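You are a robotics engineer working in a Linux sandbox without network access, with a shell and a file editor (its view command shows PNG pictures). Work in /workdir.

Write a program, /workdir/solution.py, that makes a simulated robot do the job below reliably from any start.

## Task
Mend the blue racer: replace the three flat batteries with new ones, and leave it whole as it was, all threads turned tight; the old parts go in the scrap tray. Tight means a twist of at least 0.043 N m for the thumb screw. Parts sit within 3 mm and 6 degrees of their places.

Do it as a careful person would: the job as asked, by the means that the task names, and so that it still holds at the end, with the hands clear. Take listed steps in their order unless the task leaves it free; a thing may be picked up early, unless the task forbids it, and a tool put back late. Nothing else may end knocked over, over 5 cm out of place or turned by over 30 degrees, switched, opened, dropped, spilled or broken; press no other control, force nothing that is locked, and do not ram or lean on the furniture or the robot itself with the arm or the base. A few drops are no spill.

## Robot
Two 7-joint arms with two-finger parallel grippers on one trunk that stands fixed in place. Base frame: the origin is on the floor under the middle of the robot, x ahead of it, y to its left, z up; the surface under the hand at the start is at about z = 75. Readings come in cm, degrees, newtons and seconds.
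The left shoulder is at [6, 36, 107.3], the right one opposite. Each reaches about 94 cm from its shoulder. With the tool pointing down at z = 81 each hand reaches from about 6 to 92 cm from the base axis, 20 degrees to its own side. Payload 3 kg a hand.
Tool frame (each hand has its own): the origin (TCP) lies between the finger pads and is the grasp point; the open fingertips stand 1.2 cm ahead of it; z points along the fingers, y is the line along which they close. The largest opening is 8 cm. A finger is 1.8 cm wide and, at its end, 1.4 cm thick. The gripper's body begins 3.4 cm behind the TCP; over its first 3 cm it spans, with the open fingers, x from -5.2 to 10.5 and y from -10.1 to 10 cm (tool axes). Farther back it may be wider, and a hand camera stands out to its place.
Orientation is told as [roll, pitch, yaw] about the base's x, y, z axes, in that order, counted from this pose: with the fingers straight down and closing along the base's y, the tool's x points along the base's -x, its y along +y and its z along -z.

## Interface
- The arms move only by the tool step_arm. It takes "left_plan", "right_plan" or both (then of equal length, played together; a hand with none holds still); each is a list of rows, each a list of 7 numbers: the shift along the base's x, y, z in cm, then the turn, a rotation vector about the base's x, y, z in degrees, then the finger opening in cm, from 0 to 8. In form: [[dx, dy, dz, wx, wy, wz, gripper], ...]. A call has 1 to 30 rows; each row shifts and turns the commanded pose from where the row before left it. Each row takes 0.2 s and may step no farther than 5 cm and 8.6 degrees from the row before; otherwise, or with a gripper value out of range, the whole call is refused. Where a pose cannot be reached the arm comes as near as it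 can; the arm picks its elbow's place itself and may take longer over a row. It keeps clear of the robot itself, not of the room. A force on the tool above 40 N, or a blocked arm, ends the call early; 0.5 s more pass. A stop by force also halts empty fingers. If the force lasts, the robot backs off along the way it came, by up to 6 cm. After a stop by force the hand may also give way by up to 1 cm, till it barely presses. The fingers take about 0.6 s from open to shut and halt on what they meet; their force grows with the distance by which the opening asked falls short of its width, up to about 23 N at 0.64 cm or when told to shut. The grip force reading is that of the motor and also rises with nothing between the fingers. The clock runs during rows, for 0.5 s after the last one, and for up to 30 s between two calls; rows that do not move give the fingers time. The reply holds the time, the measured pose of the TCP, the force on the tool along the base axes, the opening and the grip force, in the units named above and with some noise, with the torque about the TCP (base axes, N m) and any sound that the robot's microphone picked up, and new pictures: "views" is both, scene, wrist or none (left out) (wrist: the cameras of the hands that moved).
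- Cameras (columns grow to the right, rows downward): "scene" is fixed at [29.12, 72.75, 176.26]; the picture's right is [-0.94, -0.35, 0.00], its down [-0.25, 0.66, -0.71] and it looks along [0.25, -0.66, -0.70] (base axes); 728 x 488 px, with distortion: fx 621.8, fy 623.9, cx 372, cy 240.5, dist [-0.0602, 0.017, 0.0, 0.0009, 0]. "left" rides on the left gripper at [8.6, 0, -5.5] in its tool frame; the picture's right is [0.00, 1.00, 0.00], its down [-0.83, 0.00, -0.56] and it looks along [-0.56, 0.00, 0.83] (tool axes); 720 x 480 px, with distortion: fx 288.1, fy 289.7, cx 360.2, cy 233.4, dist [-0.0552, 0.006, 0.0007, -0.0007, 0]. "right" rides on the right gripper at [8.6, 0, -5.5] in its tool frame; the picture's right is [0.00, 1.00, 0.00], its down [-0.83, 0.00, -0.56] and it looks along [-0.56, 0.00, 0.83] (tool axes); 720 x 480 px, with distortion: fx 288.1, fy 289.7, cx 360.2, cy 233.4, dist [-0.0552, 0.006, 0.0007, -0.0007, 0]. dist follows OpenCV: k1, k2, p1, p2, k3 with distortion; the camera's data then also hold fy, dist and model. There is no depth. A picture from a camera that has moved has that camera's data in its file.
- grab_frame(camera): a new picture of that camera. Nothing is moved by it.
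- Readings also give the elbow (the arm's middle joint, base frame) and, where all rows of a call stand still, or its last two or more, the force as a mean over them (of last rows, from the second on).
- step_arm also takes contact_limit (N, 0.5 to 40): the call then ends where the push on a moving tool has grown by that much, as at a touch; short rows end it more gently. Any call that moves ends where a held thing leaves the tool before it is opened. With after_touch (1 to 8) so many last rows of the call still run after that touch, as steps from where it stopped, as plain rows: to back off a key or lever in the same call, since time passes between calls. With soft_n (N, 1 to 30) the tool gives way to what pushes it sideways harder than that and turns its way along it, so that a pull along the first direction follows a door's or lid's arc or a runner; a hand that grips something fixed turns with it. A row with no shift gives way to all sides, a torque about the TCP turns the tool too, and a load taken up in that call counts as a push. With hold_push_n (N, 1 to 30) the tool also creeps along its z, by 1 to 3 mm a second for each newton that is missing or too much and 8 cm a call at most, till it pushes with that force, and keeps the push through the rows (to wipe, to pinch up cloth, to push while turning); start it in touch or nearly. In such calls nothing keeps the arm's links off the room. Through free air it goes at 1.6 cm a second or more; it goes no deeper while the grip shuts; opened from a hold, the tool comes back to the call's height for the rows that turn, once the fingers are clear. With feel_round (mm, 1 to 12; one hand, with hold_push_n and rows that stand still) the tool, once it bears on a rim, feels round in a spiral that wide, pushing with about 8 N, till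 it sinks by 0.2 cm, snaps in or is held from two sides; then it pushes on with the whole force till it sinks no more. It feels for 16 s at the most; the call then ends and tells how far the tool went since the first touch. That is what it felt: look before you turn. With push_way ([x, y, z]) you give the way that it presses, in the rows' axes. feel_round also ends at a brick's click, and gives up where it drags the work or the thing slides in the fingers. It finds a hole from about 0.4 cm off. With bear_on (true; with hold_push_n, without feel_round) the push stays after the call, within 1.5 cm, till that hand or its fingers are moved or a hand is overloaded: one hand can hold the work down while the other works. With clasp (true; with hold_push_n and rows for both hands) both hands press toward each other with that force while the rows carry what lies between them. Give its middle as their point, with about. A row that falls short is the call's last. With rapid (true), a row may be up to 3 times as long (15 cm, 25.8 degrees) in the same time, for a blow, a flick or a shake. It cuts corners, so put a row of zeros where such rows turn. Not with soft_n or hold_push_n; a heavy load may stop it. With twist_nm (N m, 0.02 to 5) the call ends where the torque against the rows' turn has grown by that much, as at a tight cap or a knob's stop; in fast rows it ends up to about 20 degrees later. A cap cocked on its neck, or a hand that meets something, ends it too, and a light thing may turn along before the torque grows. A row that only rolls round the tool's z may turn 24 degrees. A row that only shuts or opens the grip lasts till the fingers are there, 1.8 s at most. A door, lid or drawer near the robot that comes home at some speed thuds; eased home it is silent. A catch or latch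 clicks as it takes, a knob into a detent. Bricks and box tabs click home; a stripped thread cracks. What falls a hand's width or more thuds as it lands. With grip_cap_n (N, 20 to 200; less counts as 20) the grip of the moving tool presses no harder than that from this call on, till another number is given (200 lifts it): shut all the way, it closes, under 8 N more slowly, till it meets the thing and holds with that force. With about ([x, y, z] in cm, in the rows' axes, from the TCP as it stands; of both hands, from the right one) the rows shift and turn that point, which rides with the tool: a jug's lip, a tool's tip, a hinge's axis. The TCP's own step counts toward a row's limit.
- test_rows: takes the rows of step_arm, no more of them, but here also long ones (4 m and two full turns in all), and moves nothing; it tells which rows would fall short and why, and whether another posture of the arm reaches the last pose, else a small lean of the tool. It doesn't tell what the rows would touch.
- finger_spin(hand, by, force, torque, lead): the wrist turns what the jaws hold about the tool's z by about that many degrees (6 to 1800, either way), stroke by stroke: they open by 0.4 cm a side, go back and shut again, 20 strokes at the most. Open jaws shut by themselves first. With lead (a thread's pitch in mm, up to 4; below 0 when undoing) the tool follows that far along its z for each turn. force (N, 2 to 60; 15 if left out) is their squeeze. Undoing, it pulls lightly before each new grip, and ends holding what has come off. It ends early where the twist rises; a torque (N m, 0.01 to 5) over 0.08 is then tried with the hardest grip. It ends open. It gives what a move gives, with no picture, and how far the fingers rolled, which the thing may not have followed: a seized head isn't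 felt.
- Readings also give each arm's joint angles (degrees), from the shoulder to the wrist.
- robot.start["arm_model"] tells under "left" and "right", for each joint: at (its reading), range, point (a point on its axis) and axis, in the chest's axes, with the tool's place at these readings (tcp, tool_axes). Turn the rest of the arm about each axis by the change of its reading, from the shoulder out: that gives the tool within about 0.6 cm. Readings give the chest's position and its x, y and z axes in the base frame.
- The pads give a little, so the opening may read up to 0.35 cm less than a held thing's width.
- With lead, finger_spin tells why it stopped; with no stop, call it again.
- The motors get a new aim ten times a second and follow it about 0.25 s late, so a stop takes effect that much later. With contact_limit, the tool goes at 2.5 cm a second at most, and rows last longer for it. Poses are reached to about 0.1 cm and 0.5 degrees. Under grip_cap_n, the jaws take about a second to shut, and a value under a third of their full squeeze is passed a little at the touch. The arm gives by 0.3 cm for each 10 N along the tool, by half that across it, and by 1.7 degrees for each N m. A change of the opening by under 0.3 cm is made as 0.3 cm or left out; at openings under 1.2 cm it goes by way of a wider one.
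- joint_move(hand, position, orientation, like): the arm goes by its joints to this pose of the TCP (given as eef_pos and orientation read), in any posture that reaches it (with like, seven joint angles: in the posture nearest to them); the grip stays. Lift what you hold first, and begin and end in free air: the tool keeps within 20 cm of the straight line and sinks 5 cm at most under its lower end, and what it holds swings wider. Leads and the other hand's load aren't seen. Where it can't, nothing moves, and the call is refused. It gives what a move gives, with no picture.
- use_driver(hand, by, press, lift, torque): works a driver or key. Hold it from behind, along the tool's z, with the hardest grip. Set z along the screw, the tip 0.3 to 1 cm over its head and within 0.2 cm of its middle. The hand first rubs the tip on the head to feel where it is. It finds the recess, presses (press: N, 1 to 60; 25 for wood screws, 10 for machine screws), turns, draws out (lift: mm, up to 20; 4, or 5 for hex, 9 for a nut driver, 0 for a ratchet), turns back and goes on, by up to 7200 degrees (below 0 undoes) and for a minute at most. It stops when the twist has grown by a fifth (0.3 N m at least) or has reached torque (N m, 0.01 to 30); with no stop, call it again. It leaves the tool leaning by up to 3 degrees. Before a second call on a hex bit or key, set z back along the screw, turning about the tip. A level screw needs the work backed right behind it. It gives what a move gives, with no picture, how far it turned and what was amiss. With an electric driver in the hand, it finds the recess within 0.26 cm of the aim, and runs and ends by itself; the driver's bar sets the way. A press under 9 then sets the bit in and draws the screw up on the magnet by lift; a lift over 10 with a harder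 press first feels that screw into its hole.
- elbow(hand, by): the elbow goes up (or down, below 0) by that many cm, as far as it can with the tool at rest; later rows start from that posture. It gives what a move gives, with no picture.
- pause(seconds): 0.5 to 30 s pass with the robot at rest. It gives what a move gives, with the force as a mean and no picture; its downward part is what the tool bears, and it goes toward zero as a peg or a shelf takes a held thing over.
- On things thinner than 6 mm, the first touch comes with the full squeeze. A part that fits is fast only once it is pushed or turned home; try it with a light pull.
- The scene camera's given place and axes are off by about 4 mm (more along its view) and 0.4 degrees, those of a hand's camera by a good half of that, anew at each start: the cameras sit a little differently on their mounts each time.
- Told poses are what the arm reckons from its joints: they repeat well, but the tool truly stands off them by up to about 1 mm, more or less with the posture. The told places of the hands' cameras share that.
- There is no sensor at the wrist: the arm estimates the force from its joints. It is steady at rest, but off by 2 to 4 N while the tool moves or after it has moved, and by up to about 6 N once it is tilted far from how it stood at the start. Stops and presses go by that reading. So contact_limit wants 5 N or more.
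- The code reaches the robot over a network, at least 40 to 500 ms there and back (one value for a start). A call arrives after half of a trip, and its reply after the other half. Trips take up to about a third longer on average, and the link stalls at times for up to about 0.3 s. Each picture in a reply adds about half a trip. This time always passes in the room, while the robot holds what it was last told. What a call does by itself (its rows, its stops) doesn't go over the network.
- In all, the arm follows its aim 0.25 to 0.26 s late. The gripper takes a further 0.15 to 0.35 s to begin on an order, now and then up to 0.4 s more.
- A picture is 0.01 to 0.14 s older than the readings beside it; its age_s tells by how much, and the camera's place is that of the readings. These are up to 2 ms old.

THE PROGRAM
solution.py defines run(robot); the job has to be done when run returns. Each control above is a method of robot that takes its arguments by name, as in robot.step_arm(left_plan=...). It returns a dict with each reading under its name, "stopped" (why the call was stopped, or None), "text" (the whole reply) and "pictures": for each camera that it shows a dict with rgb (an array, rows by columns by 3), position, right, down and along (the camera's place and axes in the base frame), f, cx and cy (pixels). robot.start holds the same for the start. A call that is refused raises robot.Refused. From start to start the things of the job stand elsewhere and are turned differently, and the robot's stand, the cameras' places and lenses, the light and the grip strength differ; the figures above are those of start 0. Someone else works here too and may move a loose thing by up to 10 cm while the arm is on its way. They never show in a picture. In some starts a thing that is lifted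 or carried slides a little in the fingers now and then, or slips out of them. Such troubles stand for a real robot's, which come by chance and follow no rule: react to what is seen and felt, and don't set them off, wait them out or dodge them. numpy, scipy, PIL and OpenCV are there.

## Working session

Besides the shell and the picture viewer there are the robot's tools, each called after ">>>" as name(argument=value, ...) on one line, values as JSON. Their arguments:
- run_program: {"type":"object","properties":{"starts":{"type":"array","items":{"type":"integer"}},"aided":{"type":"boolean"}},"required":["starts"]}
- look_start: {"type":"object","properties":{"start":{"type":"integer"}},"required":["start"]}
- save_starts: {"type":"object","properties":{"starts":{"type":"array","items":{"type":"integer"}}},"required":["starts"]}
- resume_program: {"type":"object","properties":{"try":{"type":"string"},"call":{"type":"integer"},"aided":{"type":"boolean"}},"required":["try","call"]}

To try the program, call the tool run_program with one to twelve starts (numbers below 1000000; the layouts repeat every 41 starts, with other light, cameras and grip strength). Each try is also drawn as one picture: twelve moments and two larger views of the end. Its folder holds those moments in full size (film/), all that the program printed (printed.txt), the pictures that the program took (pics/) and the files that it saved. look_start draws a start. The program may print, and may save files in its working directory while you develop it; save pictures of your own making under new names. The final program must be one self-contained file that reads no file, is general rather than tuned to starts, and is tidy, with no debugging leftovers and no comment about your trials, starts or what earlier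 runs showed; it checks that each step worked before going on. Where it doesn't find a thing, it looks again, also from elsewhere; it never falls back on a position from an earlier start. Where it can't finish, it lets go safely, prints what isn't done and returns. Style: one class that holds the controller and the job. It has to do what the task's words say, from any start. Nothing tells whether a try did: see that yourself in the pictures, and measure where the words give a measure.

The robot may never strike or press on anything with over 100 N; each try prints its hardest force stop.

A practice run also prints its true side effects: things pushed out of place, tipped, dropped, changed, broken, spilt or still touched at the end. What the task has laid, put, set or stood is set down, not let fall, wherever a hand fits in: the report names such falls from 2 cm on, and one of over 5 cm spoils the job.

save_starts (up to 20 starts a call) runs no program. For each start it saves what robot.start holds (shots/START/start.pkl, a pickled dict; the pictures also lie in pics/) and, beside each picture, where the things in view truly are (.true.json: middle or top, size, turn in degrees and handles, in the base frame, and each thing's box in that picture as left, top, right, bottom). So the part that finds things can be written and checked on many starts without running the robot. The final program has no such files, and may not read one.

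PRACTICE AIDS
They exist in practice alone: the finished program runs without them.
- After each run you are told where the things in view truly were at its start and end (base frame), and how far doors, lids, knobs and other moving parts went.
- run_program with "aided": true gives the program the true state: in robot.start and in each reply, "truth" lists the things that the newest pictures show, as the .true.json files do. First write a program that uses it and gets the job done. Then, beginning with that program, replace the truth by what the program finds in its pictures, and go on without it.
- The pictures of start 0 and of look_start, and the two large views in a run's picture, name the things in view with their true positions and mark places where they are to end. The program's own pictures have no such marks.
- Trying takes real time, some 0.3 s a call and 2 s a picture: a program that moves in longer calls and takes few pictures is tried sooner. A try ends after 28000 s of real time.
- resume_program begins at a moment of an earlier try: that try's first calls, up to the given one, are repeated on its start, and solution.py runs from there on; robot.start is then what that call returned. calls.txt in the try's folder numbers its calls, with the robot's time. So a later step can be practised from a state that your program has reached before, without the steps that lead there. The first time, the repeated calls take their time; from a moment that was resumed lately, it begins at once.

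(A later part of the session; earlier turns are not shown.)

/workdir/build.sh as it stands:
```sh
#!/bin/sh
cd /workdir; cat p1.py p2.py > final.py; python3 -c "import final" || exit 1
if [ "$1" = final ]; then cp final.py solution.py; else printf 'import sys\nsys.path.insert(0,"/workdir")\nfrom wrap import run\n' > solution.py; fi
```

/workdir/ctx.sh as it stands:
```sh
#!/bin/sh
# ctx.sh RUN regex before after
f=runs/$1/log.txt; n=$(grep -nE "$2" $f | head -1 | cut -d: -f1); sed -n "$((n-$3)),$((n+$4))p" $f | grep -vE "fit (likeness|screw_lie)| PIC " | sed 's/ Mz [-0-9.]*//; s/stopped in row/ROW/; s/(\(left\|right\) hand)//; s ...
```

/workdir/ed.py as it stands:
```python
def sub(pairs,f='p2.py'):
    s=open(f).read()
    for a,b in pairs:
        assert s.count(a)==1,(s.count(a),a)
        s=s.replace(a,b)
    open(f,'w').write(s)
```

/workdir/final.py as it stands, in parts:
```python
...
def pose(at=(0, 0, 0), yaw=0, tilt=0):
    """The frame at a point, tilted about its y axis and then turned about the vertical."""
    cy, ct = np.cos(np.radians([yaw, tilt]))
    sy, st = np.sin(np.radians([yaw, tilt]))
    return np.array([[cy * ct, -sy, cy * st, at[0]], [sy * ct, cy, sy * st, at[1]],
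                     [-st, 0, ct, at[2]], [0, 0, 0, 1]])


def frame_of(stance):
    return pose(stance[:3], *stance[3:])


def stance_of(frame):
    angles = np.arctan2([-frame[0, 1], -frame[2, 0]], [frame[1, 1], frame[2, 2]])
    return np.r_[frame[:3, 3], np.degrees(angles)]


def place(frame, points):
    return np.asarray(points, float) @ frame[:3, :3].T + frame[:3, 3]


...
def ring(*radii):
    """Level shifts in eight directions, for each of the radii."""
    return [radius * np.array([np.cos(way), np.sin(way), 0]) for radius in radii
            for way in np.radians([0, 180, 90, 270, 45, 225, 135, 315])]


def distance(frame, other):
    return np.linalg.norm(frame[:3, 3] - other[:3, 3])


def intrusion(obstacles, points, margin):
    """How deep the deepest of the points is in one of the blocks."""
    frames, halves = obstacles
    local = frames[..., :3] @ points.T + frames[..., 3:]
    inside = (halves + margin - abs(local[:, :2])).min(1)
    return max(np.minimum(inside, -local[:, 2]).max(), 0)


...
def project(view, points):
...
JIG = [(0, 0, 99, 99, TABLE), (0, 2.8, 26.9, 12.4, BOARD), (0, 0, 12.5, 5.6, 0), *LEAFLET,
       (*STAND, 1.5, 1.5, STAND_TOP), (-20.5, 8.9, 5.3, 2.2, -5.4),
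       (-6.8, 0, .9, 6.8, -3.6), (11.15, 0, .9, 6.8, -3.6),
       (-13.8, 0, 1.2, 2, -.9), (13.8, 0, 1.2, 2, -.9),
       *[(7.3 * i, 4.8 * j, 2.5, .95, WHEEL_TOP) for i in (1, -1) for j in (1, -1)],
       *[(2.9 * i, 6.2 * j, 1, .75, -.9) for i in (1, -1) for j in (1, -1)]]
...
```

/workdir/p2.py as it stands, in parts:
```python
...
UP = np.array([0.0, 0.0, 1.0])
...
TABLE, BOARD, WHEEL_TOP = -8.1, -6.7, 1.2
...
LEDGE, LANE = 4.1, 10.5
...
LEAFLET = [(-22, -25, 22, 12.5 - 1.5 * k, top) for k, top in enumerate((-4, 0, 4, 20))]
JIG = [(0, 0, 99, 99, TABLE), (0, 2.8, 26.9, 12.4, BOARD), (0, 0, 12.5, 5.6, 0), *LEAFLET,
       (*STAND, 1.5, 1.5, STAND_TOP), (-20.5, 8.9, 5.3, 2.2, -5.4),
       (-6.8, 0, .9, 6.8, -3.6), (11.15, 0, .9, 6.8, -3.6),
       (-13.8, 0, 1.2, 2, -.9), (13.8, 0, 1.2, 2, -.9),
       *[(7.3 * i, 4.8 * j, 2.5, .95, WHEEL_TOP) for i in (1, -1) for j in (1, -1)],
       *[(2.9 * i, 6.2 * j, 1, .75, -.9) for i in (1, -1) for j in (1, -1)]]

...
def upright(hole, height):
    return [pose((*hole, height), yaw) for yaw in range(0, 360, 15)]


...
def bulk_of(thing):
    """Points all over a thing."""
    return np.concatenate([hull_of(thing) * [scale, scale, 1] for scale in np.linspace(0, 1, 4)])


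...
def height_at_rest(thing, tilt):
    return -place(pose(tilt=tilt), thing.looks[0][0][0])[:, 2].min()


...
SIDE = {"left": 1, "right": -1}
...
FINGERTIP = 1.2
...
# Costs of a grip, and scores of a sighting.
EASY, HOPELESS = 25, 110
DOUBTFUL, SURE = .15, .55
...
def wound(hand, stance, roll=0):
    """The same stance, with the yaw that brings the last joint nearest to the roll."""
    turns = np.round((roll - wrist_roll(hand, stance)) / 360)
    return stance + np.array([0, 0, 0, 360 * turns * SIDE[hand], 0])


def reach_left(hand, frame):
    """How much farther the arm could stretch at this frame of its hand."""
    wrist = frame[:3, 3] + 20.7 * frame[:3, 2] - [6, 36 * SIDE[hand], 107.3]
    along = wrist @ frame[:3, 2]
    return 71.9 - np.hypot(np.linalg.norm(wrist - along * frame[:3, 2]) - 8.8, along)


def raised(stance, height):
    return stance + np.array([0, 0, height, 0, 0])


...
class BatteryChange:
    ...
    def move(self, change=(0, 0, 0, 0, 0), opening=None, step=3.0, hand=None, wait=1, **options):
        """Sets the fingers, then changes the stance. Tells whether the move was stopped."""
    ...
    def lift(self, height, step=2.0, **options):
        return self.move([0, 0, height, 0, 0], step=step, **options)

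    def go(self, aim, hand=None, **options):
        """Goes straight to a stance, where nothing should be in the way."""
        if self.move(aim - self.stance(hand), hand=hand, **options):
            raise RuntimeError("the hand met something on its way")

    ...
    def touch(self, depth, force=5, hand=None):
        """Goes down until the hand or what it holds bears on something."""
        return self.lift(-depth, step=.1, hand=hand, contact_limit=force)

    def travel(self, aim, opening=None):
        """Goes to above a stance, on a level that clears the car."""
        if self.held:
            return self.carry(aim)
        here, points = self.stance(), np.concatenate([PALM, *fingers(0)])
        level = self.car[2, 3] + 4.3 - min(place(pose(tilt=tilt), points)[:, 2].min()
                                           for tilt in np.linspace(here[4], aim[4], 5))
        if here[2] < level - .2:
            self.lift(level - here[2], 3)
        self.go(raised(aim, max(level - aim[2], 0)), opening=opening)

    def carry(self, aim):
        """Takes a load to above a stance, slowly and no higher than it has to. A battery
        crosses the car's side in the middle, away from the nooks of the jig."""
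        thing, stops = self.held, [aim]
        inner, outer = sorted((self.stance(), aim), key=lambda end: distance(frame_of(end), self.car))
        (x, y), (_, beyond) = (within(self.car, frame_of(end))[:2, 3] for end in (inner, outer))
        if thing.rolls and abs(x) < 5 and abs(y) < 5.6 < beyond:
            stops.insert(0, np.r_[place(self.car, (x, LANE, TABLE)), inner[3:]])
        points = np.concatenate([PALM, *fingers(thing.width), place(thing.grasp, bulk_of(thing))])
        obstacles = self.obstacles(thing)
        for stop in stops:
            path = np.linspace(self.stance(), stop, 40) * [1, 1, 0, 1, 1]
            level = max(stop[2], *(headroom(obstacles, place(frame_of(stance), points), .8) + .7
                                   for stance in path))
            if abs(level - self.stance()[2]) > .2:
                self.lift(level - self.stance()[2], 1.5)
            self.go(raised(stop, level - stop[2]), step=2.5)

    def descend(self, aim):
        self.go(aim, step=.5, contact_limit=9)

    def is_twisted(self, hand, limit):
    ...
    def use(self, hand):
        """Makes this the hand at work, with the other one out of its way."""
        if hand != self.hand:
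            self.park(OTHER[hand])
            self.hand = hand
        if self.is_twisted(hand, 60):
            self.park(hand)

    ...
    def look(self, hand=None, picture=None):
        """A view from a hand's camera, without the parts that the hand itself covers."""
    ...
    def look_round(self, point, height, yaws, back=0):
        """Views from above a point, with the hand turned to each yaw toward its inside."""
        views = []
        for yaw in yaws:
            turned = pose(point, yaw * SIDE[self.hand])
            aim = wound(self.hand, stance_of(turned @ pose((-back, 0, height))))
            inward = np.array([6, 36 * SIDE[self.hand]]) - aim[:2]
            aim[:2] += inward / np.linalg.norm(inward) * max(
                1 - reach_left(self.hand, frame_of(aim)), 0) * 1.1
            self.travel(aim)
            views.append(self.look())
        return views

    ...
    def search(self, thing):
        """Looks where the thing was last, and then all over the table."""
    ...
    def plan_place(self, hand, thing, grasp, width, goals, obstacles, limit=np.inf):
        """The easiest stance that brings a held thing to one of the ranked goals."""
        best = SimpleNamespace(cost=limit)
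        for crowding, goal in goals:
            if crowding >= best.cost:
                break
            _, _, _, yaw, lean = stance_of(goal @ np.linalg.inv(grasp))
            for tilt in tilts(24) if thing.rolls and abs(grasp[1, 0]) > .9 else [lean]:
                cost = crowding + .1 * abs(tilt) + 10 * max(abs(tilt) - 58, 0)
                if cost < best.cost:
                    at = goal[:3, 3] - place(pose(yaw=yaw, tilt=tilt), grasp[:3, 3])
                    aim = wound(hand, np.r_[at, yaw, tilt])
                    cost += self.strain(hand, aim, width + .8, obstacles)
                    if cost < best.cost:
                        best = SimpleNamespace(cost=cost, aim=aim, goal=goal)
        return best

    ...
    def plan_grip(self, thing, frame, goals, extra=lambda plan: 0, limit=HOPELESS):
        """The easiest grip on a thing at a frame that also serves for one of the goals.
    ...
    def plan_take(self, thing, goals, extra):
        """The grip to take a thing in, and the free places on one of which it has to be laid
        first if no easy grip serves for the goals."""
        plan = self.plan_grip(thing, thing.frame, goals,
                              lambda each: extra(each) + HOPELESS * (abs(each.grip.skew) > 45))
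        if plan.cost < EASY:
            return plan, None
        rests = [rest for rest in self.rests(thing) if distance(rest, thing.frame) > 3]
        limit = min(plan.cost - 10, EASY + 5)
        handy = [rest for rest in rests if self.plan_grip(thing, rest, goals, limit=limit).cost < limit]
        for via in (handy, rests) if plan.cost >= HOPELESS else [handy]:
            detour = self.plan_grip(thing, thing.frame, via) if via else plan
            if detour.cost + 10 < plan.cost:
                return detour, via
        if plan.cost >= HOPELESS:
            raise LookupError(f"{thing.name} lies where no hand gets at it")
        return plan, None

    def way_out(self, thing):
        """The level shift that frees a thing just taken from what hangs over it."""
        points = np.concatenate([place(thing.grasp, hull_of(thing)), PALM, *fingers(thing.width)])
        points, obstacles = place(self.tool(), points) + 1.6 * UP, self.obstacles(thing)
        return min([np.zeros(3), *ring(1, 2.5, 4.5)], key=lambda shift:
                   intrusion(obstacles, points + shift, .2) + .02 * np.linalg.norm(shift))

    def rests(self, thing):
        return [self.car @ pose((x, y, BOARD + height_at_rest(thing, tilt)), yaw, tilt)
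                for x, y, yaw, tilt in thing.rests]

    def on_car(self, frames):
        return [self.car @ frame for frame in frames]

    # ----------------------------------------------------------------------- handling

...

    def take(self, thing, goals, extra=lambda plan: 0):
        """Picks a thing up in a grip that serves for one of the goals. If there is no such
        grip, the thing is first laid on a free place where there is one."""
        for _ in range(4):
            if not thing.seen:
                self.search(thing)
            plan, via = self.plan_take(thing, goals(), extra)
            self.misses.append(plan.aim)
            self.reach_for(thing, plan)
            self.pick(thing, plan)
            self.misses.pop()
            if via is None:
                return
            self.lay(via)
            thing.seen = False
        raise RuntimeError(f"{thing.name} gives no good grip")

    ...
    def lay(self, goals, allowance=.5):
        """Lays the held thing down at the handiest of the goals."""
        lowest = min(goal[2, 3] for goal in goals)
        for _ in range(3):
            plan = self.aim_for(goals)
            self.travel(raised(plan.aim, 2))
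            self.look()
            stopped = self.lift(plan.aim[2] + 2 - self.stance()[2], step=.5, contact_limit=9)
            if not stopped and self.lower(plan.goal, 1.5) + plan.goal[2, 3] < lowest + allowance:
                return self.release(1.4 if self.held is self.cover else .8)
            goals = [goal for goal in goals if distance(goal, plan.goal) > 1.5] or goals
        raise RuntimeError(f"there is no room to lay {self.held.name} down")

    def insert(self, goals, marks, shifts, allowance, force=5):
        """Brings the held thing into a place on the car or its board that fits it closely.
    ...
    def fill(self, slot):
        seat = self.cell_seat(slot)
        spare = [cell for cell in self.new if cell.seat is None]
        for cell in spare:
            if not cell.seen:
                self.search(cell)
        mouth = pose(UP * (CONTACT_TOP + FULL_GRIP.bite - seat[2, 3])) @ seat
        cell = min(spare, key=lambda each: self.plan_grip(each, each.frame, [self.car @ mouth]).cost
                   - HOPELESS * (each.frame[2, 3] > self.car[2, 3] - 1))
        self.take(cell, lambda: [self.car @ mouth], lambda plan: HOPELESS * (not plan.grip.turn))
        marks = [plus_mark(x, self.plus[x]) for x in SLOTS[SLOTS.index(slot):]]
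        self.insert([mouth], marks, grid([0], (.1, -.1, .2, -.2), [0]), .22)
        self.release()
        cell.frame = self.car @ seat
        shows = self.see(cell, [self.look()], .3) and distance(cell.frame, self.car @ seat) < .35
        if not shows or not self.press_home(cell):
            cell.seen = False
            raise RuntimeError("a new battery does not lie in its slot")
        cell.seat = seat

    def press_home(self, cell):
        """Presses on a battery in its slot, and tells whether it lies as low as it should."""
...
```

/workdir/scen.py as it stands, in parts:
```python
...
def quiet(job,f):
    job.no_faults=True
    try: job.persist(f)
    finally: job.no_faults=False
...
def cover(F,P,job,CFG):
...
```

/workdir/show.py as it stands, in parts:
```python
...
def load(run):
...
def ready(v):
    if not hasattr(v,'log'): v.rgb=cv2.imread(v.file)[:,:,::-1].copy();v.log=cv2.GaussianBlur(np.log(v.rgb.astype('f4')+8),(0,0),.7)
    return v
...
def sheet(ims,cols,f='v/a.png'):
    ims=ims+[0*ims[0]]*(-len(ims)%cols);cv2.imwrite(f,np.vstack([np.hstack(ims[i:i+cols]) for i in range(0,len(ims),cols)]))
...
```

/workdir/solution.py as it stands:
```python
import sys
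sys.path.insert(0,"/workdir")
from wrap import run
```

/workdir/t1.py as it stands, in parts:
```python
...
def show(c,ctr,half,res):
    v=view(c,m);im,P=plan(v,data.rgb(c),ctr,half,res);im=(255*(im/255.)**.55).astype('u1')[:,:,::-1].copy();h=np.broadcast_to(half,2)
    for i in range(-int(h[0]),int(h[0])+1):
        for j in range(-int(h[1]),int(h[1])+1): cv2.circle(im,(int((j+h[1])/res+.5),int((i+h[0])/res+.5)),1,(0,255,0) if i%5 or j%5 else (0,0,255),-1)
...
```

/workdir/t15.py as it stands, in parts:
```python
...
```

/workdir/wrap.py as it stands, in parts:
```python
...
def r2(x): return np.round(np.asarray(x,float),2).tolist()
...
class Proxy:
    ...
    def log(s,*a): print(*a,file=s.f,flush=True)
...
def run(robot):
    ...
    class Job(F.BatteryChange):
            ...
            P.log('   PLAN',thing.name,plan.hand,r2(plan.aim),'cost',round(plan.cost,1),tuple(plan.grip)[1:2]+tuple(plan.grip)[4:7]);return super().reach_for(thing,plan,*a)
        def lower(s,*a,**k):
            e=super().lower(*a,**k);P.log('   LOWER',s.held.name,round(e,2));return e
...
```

```bash
cd /workdir && cat > /tmp/e.py <<'E'
from ed import sub
sub([
("""JIG = [(0, 0, 99, 99, TABLE), (0, 2.8, 26.9, 12.4, BOARD), (0, 0, 12.5, 5.6, 0), *LEAFLET,
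""","""JIG = [(0, 0, 99, 99, TABLE), (0, 2.8, 26.9, 12.4, BOARD), *LEAFLET,
       (0, 0, 12.5, 4, 0), (0, 0, 12, 4.9, 0), (0, 0, 11.2, 5.6, 0),
"""),
("EASY, HOPELESS = 25, 110","EASY, AWKWARD, HOPELESS = 25, 50, 110"),
("""def raised(stance, height):
    return stance + np.array([0, 0, height, 0, 0])
""","""def in_reach(hand, stance):
    \"\"\"The stance, drawn toward the shoulder as far as it is beyond the arm's reach.\"\"\"
    inward = np.array([6, 36 * SIDE[hand], stance[2]]) - stance[:3]
    short = max(1 - reach_left(hand, frame_of(stance)), 0)
    return shifted(stance, 1.1 * short * inward / np.linalg.norm(inward))


def shifted(stance, shift):
    return stance + np.r_[shift, 0, 0]


def raised(stance, height):
    return shifted(stance, height * UP)
"""),
("""            aim = wound(self.hand, stance_of(turned @ pose((-back, 0, height))))
            inward = np.array([6, 36 * SIDE[self.hand]]) - aim[:2]
            aim[:2] += inward / np.linalg.norm(inward) * max(
                1 - reach_left(self.hand, frame_of(aim)), 0) * 1.1
            self.travel(aim)
""","""            aim = wound(self.hand, stance_of(turned @ pose((-back, 0, height))))
            self.travel(in_reach(self.hand, aim))
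"""),
("""    def travel(self, aim, opening=None):
""","""    def route(self, start, aim):
        \"\"\"The stops on the way to a stance. A tilted hand draws back for a wide turn.\"\"\"
        middle = (start + aim) / 2
        if abs(aim[3] - start[3]) > 45 and reach_left(self.hand, frame_of(middle)) < 0:
            return [in_reach(self.hand, middle), aim]
        return [aim]

    def travel(self, aim, opening=None):
"""),
("""        self.go(raised(aim, max(level - aim[2], 0)), opening=opening)
""","""        for stop in self.route(self.stance(), raised(aim, max(level - aim[2], 0))):
            self.go(stop, opening=opening)
"""),
("""        thing, stops = self.held, [aim]
""","""        thing, stops = self.held, self.route(self.stance(), aim)
"""),
("""            stops.insert(0, np.r_[place(self.car, (x, LANE, TABLE)), inner[3:]])
""","""            lane = np.r_[place(self.car, (x, LANE, TABLE)), inner[3:]]
            stops = [*self.route(self.stance(), lane), *self.route(lane, aim)]
"""),
("""    def descend(self, aim):
        self.go(aim, step=.5, contact_limit=9)
""","""    def descend(self, aim):
        self.go(aim, step=.5, contact_limit=9)
"""),
("""                cost = crowding + .1 * abs(tilt) + 10 * max(abs(tilt) - 58, 0)
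                if cost < best.cost:
                    at = goal[:3, 3] - place(pose(yaw=yaw, tilt=tilt), grasp[:3, 3])
                    aim = wound(hand, np.r_[at, yaw, tilt])
                    cost += self.strain(hand, aim, width + .8, obstacles)
""","""                cost = crowding + .1 * abs(tilt) + 10 * max(abs(tilt) - 58, 0)
                if cost < best.cost:
                    at = goal[:3, 3] - place(pose(yaw=yaw, tilt=tilt), grasp[:3, 3])
                    aim = wound(hand, np.r_[at, yaw, tilt])
                    cost += self.strain(hand, aim, width + .8, obstacles)
                    if self.held and thing.rolls:
                        cost += .005 * abs(aim[3] - self.stance()[3])
"""),
("""            self.travel(raised(plan.aim, 2))
            self.look()
""","""            self.travel(raised(plan.aim, 2))
            if abs(plan.aim[3] - self.stance()[3]) > 5:
                raise RuntimeError("the hand does not get to its place")
            self.look()
"""),
("""        if plan.cost >= HOPELESS:
            raise LookupError(f"{thing.name} lies where no hand gets at it")
        return plan, None
""","""        return plan, None

    def plan_drag(self, thing):
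        \"\"\"The level shift that opens a thing up to a much easier grip, and the stance that
        sets a fingertip on the thing for it. None if there is no such shift.\"\"\"
        obstacles, rests = self.obstacles(thing), self.rests(thing)
        points = place(thing.frame, bulk_of(thing))
        top = np.r_[thing.frame[:2, 3], points[:, 2].max()]
        best = SimpleNamespace(cost=self.plan_grip(thing, thing.frame, rests).cost - 20, aim=None)
        for shift in ring(2, 3.5):
            frame = pose(shift) @ thing.frame
            cost = (30 * intrusion(obstacles, np.r_[points + shift / 2, points + shift] + .3 * UP, 0)
                    + .5 * min(distance(frame, rest) for rest in rests))
            cost += self.plan_grip(thing, frame, rests, limit=best.cost - cost).cost
            if cost >= best.cost:
                continue
            for hand, yaw, tilt, side in product(SIDE, range(0, 360, 15), (0, 20, -20, 40, -40),
                                                 (0, 4.7, -4.7)):
                corner = (-.9 * np.sign(tilt), side, FINGERTIP)
                aim, opening = wound(hand, stance_of(pose(top, yaw, tilt) @ pose(corner))), 8 * bool(side)
                strain = .1 * abs(tilt) + max(self.strain(hand, stance, opening, obstacles)
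                                              for stance in (aim, shifted(aim, shift)))
                if cost + strain < best.cost:
                    best = SimpleNamespace(cost=cost + strain, hand=hand, aim=aim, opening=opening,
                                           shift=shift)
        return None if best.aim is None else best
"""),
("""    def take(self, thing, goals, extra=lambda plan: 0):
        \"\"\"Picks a thing up in a grip that serves for one of the goals. If there is no such
        grip, the thing is first laid on a free place where there is one.\"\"\"
        for _ in range(4):
            if not thing.seen:
                self.search(thing)
            plan, via = self.plan_take(thing, goals(), extra)
""","""    def drag(self, thing, plan):
        \"\"\"Draws a thing out of a nook, with a fingertip pressed on it.\"\"\"
        self.use(plan.hand)
        self.misses.append(plan.aim)
        self.travel(plan.aim, plan.opening)
        self.descend(raised(plan.aim, 1))
        if self.touch(1.8):
            self.move([*plan.shift, 0, 0], step=.3, contact_limit=12)
            thing.frame = pose((self.stance() - plan.aim)[:3] * [1, 1, 0]) @ thing.frame
        self.lift(2, step=.5)
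        thing.seen = False

    def take(self, thing, goals, extra=lambda plan: 0):
        \"\"\"Picks a thing up in a grip that serves for one of the goals. If there is no such
        grip, the thing is first dragged, or laid on a free place, to where there is one.\"\"\"
        for _ in range(5):
            if not thing.seen:
                self.search(thing)
            plan, via = self.plan_take(thing, goals(), extra)
            dragging = plan.cost > AWKWARD and thing.seat is None and self.plan_drag(thing)
            if dragging:
                self.drag(thing, dragging)
                continue
            if plan.cost >= HOPELESS:
                raise LookupError(f"{thing.name} lies where no hand gets at it")
"""),
("distance(cell.frame, self.car @ seat) < .35","distance(cell.frame, self.car @ seat) < .6"),
("""        if not shows or not self.press_home(cell):
            cell.seen = False
""","""        cell.frame = self.car @ seat
        if not shows or not self.press_home(cell):
            cell.seen = False
"""),
],f='p2.py')
sub([("""        def lower(s,""","""        def drag(s,thing,plan):
            P.log('   PLAN DRAG',thing.name,plan.hand,r2(plan.aim),plan.opening,r2(plan.shift),'cost',round(plan.cost,1));return super().drag(thing,plan)
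        def lower(s,""")],f='wrap.py')
E
python3 /tmp/e.py && ./build.sh && cat > t16.py <<'E'
import final as F,numpy as np,time,t8
for bx,by in ((63.3,-3),(78.3,-3),(73.3,12)):
  for name,at,yaw,tilt in [('cover',(-20.2,-5.2),0,0),('cover',(-20.7,-6.6),0,0),('cover',(-20.7,2.2),0,0),('cover',(21.2,.5),0,0),('screw',(-9,7),-46,58),('screw',(-13,6),0,180),('screw',(-8.9,5.2),-90,90),('screw',(-10.5,5.5),0,90),('screw',(-13.5,9),0,90)]:
    j=t8.job(bx,by);th=getattr(j,name);th.seat=None
    th.frame=j.car@F.pose((*at,F.BOARD+F.height_at_rest(th,tilt)),yaw,tilt)
    goals=[j.car@F.COVER_SEAT] if name=='cover' else j.on_car(F.upright(F.STAND,F.SCREW_STOOD))
    t=time.time();p,via=j.plan_take(th,goals,lambda p:0);t1=time.time();d=p.cost>F.AWKWARD and j.plan_drag(th)
    print(bx,by,name,at,round(p.cost),bool(via),d and (round(d.cost),d.hand,d.aim[3:].round(),d.opening,(j.car[:3,:3].T@d.shift)[:2].round(1)),f'{t1-t:.0f}s {time.time()-t1:.0f}s')
E
python3 t16.py
```

```text
63.3 -3 cover (-20.2, -5.2) 108 False (1, 'right', array([15.,  0.]), 8, array([-1.4,  1.4])) 0s 1s
63.3 -3 cover (-20.7, -6.6) 110 False (0, 'right', array([15.,  0.]), 8, array([0. , 3.5])) 0s 1s
63.3 -3 cover (-20.7, 2.2) 59 False (1, 'right', array([60.,  0.]), 0, array([ 0. , -3.5])) 0s 1s
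63.3 -3 cover (21.2, 0.5) 3 False False 0s 0s
63.3 -3 screw (-9, 7) 46 True False 9s 0s
63.3 -3 screw (-13, 6) 96 True (25, 'right', array([ 45., -40.]), 8, array([2.5, 2.5])) 9s 5s
63.3 -3 screw (-8.9, 5.2) 110 False None 9s 4s
63.3 -3 screw (-10.5, 5.5) 78 True None 10s 4s
63.3 -3 screw (-13.5, 9) 31 True False 8s 0s
78.3 -3 cover (-20.2, -5.2) 109 False (2, 'right', array([105.,   0.]), 8, array([-1.4,  1.4])) 0s 1s
78.3 -3 cover (-20.7, -6.6) 110 False (1, 'right', array([120.,   0.]), 8, array([0. , 3.5])) 0s 1s
78.3 -3 cover (-20.7, 2.2) 60 False (2, 'right', array([60.,  0.]), 0, array([ 0. , -3.5])) 0s 1s
78.3 -3 cover (21.2, 0.5) 7 False False 0s 0s
78.3 -3 screw (-9, 7) 47 True False 9s 0s
78.3 -3 screw (-13, 6) 96 True (25, 'right', array([ 45., -40.]), 8, array([2.5, 2.5])) 10s 5s
78.3 -3 screw (-8.9, 5.2) 110 False None 8s 4s
78.3 -3 screw (-10.5, 5.5) 79 True None 8s 4s
78.3 -3 screw (-13.5, 9) 31 True False 8s 0s
73.3 12 cover (-20.2, -5.2) 110 False (3, 'right', array([105.,   0.]), 8, array([-1.4,  1.4])) 0s 0s
73.3 12 cover (-20.7, -6.6) 110 False (2, 'right', array([120.,   0.]), 8, array([0. , 3.5])) 0s 1s
73.3 12 cover (-20.7, 2.2) 62 False (3, 'right', array([60.,  0.]), 0, array([ 0. , -3.5])) 0s 0s
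73.3 12 cover (21.2, 0.5) 2 False False 0s 0s
73.3 12 screw (-9, 7) 46 True False 9s 0s
73.3 12 screw (-13, 6) 96 True (26, 'right', array([ 45., -40.]), 8, array([2.5, 2.5])) 8s 5s
73.3 12 screw (-8.9, 5.2) 110 False None 8s 4s
73.3 12 screw (-10.5, 5.5) 78 True None 8s 3s
73.3 12 screw (-13.5, 9) 30 True False 8s 0s
```

```bash
cd /workdir && python3 - <<'E'
import show,final as F,numpy as np,cv2
views,fits=show.load('042_start36')
vs=[v for v in views if 300<v.call<325 and v.st.startswith(('look_round','sight'))][:6]
ims=[]
for v in vs:
    show.ready(v);car=v.car;c=F.project(v,F.place(car,(-8,6,-5))).round().astype(int);half=100;zoom=3
    im=(255*(v.rgb/255.)**.55).astype('u1')[:,:,::-1].copy()
    im=cv2.warpAffine(im,np.array([[zoom,0,(half-c[0])*zoom],[0,zoom,(half-c[1])*zoom]],float),(2*half*zoom,)*2,flags=cv2.INTER_CUBIC)
    for x,y,a,b,t in F.JIG[6:]:
        P=F.project(v,F.place(car,[(x-a,y-b,t),(x+a,y-b,t),(x+a,y+b,t),(x-a,y+b,t)]));cv2.polylines(im,[((P-c+half)*zoom).round().astype(np.int32)],True,(0,255,0),1)
    ims.append(im)
show.sheet(ims,3)
E
./ctx.sh 042_start36 "PRINT c299" 4 0 200;./ctx.sh 042_start36 "PRINT c366" 3 0 200
```

```text
c296 625.1 r descend<reach_for<take [70.77,-11.86,80.54] [-0.3,32.0,-166.5] Fz 0.9 w 4.49 j [9,4,-108] 
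c298 626.6 r settle<reach_for<take [70.78,-11.85,79.71] [-0.3,32.0,-166.5] Fz 2.1 w 4.49 j [11,2,-106] 
c299 628.1 r reach_for<take<stand_screw [70.79,-11.88,79.35] [-0.4,32.0,-166.5] Fz 2.0 w 4.49 j [11,2,-106] ROW 4 : F 
PRINT c299 the fingers do not get round the thumb screw
c365 807.6 r settle<reach_for<take [70.96,-11.81,79.86] [0.2,16.2,-166.2] Fz 2.2 w 3.98 j [-20,45,-132] 
c366 809.2 r reach_for<take<stand_screw [70.96,-11.79,79.62] [-0.1,16.5,-166.2] Fz 1.8 w 4.02 j [-20,44,-131] ROW 5 : F 
PRINT c366 the fingers do not get round the thumb screw
```

View /workdir/v/a.png

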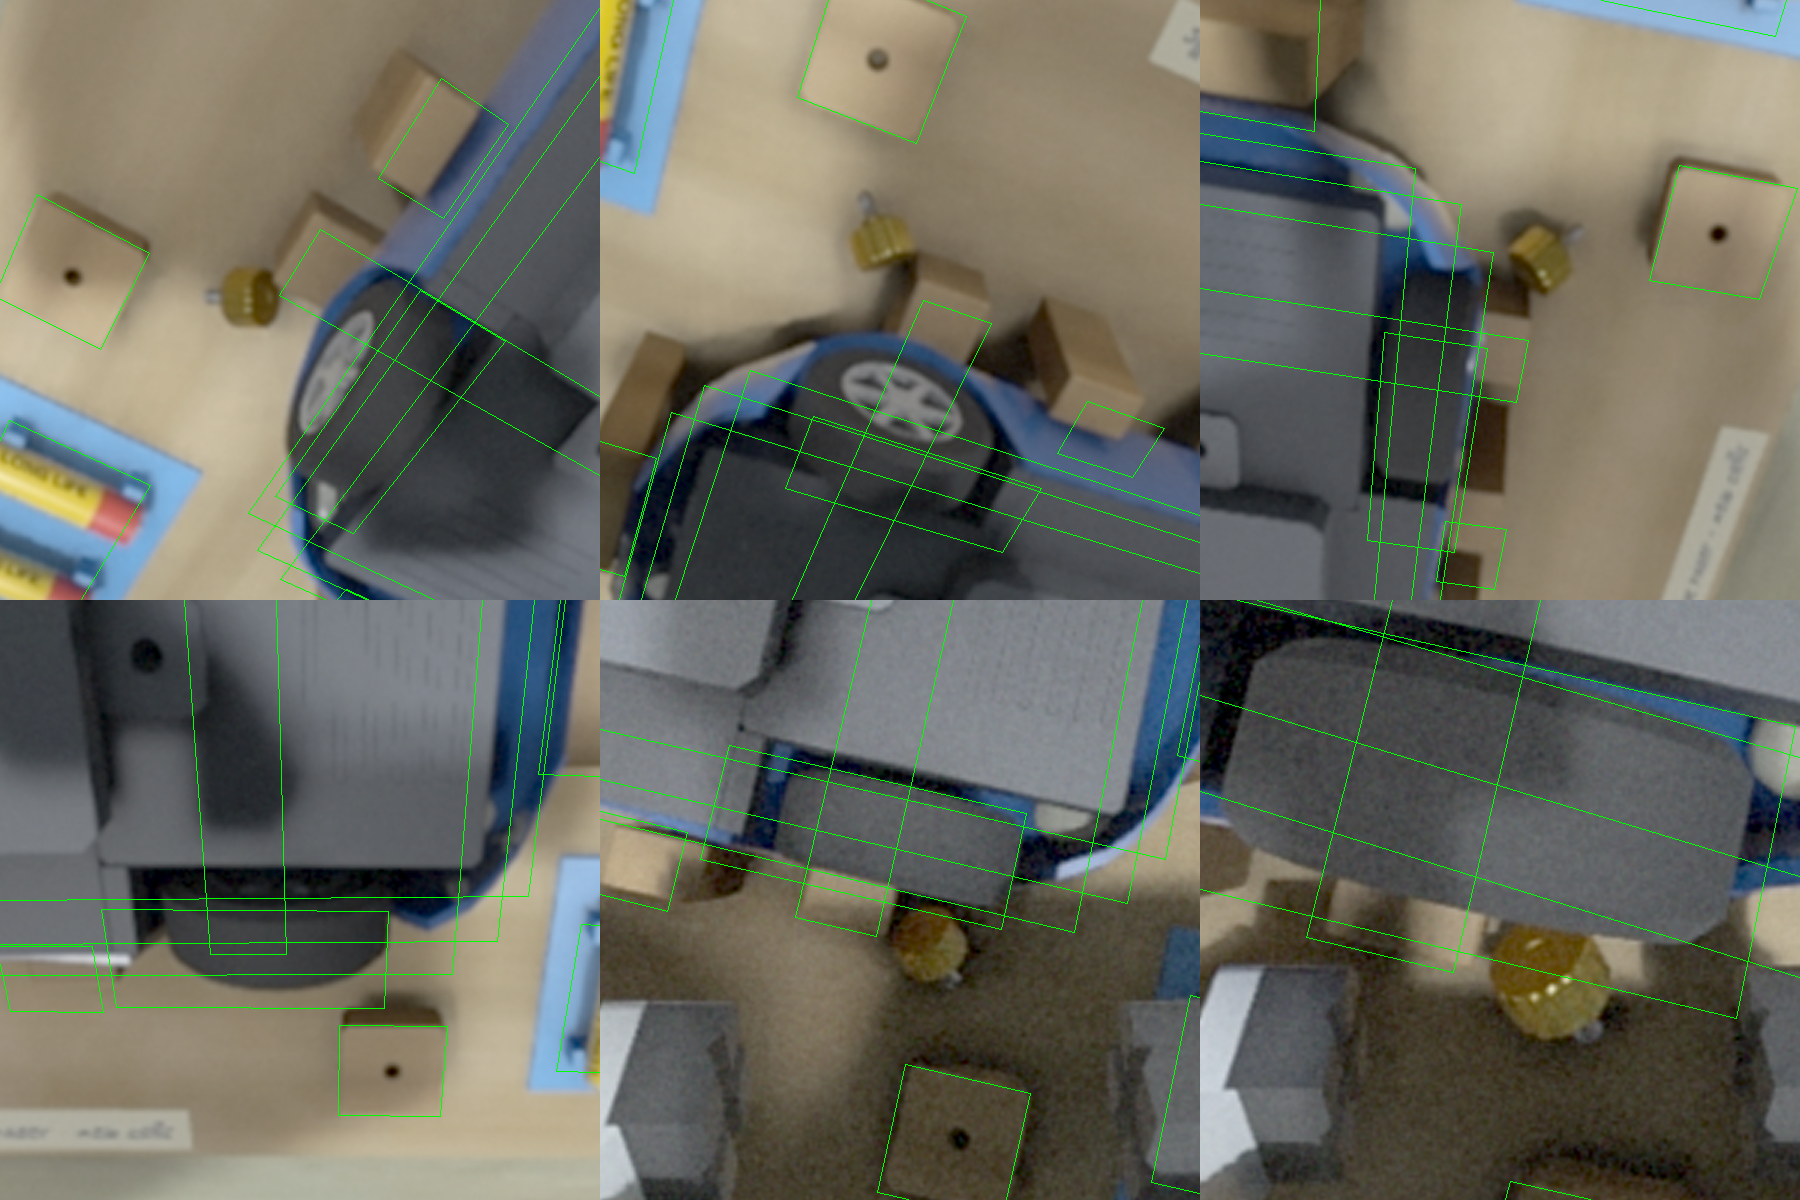

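```bash
cd /workdir && cat > /tmp/e.py <<'E'
from ed import sub
sub([
("EASY, AWKWARD, HOPELESS = 25, 50, 110","EASY, AWKWARD, HOPELESS = 25, 40, 110"),
("(-6.8, 0, .9, 6.8, -3.6), (11.15, 0, .9, 6.8, -3.6)","(-6.8, 0, .9, 6.9, -3.8), (11.15, 0, .9, 6.9, -3.8)"),
("(2.9 * i, 6.2 * j, 1, .75, -.9)","(2.9 * i, 6.2 * j, 1, .75, -1.3)"),
("""        best = SimpleNamespace(cost=self.plan_grip(thing, thing.frame, rests).cost - 20, aim=None)
""","""        best = SimpleNamespace(aim=None, cost=self.plan_grip(thing, thing.frame, rests).cost
                               + 10 * len(self.misses) - 15)
"""),
("""            dragging = plan.cost > AWKWARD and thing.seat is None and self.plan_drag(thing)
""","""            awkward = thing.seat is None and plan.cost + 5 * len(self.misses) > AWKWARD
            dragging = awkward and self.plan_drag(thing)
"""),
],f='p2.py')
E
python3 /tmp/e.py && ./build.sh && rm -f cfg.json
```

```text
(no output)
```

>>> run_program(starts=[47], aided=true)

```text
start 47: the program ran to its end; ended at 938 s after 516 calls; force stops 0; side effects: none; picture: runs/044_start47/film.png
truly, at the start (base frame, cm): fresh battery middle [54.3, -19.7, 77.7], turned -90.0 degrees; fresh battery middle [54.3, -23.5, 77.7], turned -90.0 degrees; fresh battery middle [54.3, -27.3, 77.7], turned -90.0 degrees; cell cover middle [63.3, -3.9, 83.6], turned -90.0 degrees; thumb screw middle [63.3, -8.9, 83.5], turned -90.0 degrees; rally scrap top [55.5, 17.7, 76.8], turned -90.0 degrees; scrap tray middle [55.5, 17.7, 77.9], turned -90.0 degrees; blue racer middle [63.3, -3.2, 80.5], turned -90.0 degrees; battery job board middle [60.5, -3.0, 78.6], turned -90.0 degrees; screwdriver middle [79.2, 21.3, 75.8], turned -70.0 degrees
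truly, at the end (base frame, cm): cell cover middle [63.4, -4.0, 83.6], turned -90.0 degrees; thumb screw middle [63.4, -9.0, 83.5], turned -43.0 degrees; rally scrap top [55.5, 17.7, 76.8], turned -90.0 degrees; scrap tray middle [55.5, 17.7, 77.9], turned -90.0 degrees; duster middle [79.0, 43.0, 75.3], its own corners [[70.4, 49.5, 75.1], [70.4, 48.9, 75.3], [70.8, 49.0, 75.4], [71.2, 49.4, 75.6]], 27% lying open
truly, parts that move: test button slides from 0 (shut) to 3 (open) mm: -0 at the start, -0 to -0 on the way, -0 at the end; tester spring slides from 0 (shut) to 3 (open) mm: -0 at the start, -0 to -0 on the way, -0 at the end; tester needle turns from 0 (shut) to 85 (open) degrees: 0 at the start, 0 to 0 on the way, 0 at the end; charger switch slides from 0 (shut) to 14 (open) mm: 0 at the start, 0 to 0 on the way, 0 at the end
c514 The racer is mended.
t 937.9 MB 239
```

```bash
cd /workdir && python3 t15.py | tail -2; cat >> scen.py <<'E'
def moved(F,P,job,CFG):
    for f in (job.survey,job.unscrew,job.stand_screw,job.remove_cover): quiet(job,f)
    J=list(F.JIG)
    for x,y,yaw in CFG['spots']:
        def take(): job.take(job.cover,lambda:[job.car@F.COVER_SEAT],job.room_to_hold)
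        quiet(job,take);P.log('PRINT TAKEN');print('T',end=' ')
        F.JIG[:]=[b for b in J if b not in F.LEAFLET]
        job.lay([job.car@F.pose((x,y,F.BOARD+.5),yaw)],1.5);F.JIG[:]=J;job.cover.seen=False
    quiet(job,job.refit_cover);print('refitted')
E
echo '{"scenario":"moved","spots":[[-20.5,-5.3,0],[-21,-5.2,8],[-21,0.8,-5]]}' > cfg.json
```

```text
runs/032_start7 scrap tray 253 [55.4 22.7 78.2] [ 0.4 -0.9  0.2] look_round<count_scrap<scrap
runs/043_start47 cell cover 433 [ 65.6 -24.6  76.9] [2.9 0.6 0. ] sight<reach_for<take
```

>>> run_program(starts=[47,36], aided=true)

```text
start 47: the program ran to its end; ended at 909 s after 450 calls; force stops 0; side effects: none; picture: runs/045_start47/film.png
truly, at the start (base frame, cm): fresh battery middle [54.3, -19.7, 77.7], turned -90.0 degrees; fresh battery middle [54.3, -23.5, 77.7], turned -90.0 degrees; fresh battery middle [54.3, -27.3, 77.7], turned -90.0 degrees; cell cover middle [63.3, -3.9, 83.6], turned -90.0 degrees; thumb screw middle [63.3, -8.9, 83.5], turned -90.0 degrees; rally scrap top [55.5, 17.7, 76.8], turned -90.0 degrees; scrap tray middle [55.5, 17.7, 77.9], turned -90.0 degrees; blue racer middle [63.3, -3.2, 80.5], turned -90.0 degrees; battery job board middle [60.5, -3.0, 78.6], turned -90.0 degrees; screwdriver middle [79.2, 21.3, 75.8], turned -70.0 degrees
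truly, at the end (base frame, cm): fresh battery middle [54.1, -19.7, 77.7], turned -90.0 degrees; fresh battery middle [54.1, -23.5, 77.7], turned -90.0 degrees; fresh battery middle [54.1, -27.3, 77.7], turned -90.0 degrees; cell cover middle [63.2, -3.9, 83.6], turned -90.0 degrees; thumb screw middle [51.9, -13.4, 77.7], turned -91.0 degrees; rally scrap top [55.5, 17.7, 76.8], turned -90.0 degrees; blue racer middle [63.2, -3.2, 80.5], turned -90.0 degrees; battery job board middle [60.4, -3.0, 78.6], turned -90.0 degrees; scrap tray middle [55.5, 17.7, 77.9], turned -90.0 degrees; test button middle [85.0, 7.0, 77.0], slid to -0.0 (shut 0.0, open 0.3); tester spring middle [87.6, 9.5, 77.5], slid to -0.0 (shut 0.0, open 0.3); battery tester middle [89.0, 7.0, 76.5], turned -90.0 degrees; screwdriver middle [79.2, 21.3, 75.8], turned -70.0 degrees; blue racer leaflet middle [86.3, -27.5, 88.3], turned -88.0 degrees; charger switch middle [95.0, 24.4, 77.9], slid to 0.0 (shut 0.0, open 1.4); green box lid middle [104.7, 8.0, 77.8], turned to -0.0 degrees (shut 0.0, open 115.0)
truly, parts that move: test button slides from 0 (shut) to 3 (open) mm: -0 at the start, -0 to -0 on the way, -0 at the end; tester spring slides from 0 (shut) to 3 (open) mm: -0 at the start, -0 to -0 on the way, -0 at the end; tester needle turns from 0 (shut) to 85 (open) degrees: 0 at the start, 0 to 0 on the way, 0 at the end; charger switch slides from 0 (shut) to 14 (open) mm: 0 at the start, 0 to 0 on the way, 0 at the end; green box lid turns from 0 (shut) to 115 (open) degrees: -0 at the start, -0 to -0 on the way, -0 at the end
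T c274 the cover gives no good grip
T T refitted
t 909.3 MB 298

start 36: the program ran to its end; ended at 2003 s after 810 calls; force stops 0; side effects: none; picture: runs/045_start36/film.png
truly, at the start (base frame, cm): fresh battery middle [69.3, -19.7, 77.7], turned -90.0 degrees; fresh battery middle [69.3, -23.5, 77.7], turned -90.0 degrees; fresh battery middle [69.3, -27.3, 77.7], turned -90.0 degrees; cell cover middle [78.3, -3.9, 83.6], turned -90.0 degrees; thumb screw middle [78.3, -8.9, 83.5], turned -90.0 degrees; rally scrap top [70.5, 17.7, 76.8], turned -90.0 degrees; scrap tray middle [70.5, 17.7, 77.9], turned -90.0 degrees; blue racer middle [78.3, -3.2, 80.5], turned -90.0 degrees
truly, at the end (base frame, cm): fresh battery middle [69.3, -19.7, 77.7], turned -90.0 degrees; fresh battery middle [69.3, -23.5, 77.7], turned -90.0 degrees; fresh battery middle [69.3, -27.3, 77.7], turned -90.0 degrees; cell cover middle [80.4, -26.0, 76.9], turned -84.0 degrees; thumb screw middle [67.0, -13.5, 77.7], turned -68.0 degrees; flat battery middle [78.3, -0.5, 83.0], turned -90.0 degrees; flat battery middle [78.3, -3.0, 83.0], turned 90.0 degrees; flat battery middle [78.3, -5.5, 83.0], turned -90.0 degrees; rally scrap top [70.5, 17.7, 76.8], turned -90.0 degrees; blue racer leaflet middle [101.7, -22.5, 88.3], turned -92.0 degrees; blue racer middle [78.3, -3.1, 80.5], turned -90.0 degrees; battery job board middle [75.5, -3.0, 78.6], turned -90.0 degrees; test button middle [100.0, 7.0, 77.0], slid to -0.0 (shut 0.0, open 0.3); battery tester middle [104.0, 7.0, 76.5], turned -90.0 degrees; scrap tray middle [70.5, 17.7, 77.9], turned -90.0 degrees
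truly, parts that move: test button slides from 0 (shut) to 3 (open) mm: -0 at the start, -0 to -0 on the way, -0 at the end; tester spring slides from 0 (shut) to 3 (open) mm: -0 at the start, -0 to -0 on the way, -0 at the end; tester needle turns from 0 (shut) to 85 (open) degrees: 0 at the start, 0 to 0 on the way, 0 at the end; charger switch slides from 0 (shut) to 14 (open) mm: 0 at the start, 0 to 0 on the way, 0 at the end; green box lid turns from 0 (shut) to 115 (open) degrees: -0 at the start, -0 to -0 on the way, -0 at the end
T T c346 the cover gives no good grip
c423 the cover gives no good grip
c499 the cover gives no good grip
c578 the cover gives no good grip
c654 the cover gives no good grip
c732 the cover gives no good grip
c808 the cover gives no good grip
last):
  File "/workdir/wrap.py", line 87, in run
    if CFG.get('scenario'): import scen;getattr(scen,CFG['scenario'])(F,P,job,CFG)
                                        ~~~~~~~~~~~~~~~~~~~~~~~~~~~~~^^^^^^^^^^^^^
  File "/workdir/scen.py", line 33, in moved
    quiet(job,take);P.log('PRINT TAKEN');print('T',end=' ')
    ~~~~~^^^^^^^^^^
  File "/workdir/scen.py", line 5, in quiet
    try: job.persist(f)
         ~~~~~~~~~~~^^^
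  File "/workdir/wrap.py", line 78, in persist
    try: return super().persist(step,*a)
                ~~~~~~~~~~~~~~~^^^^^^^^^
  File "/workdir/final.py", line 1254, in persist
    raise LookupError("a step keeps going wrong")
LookupError: a step keeps going wrong

t 2002.4 MB 305
```

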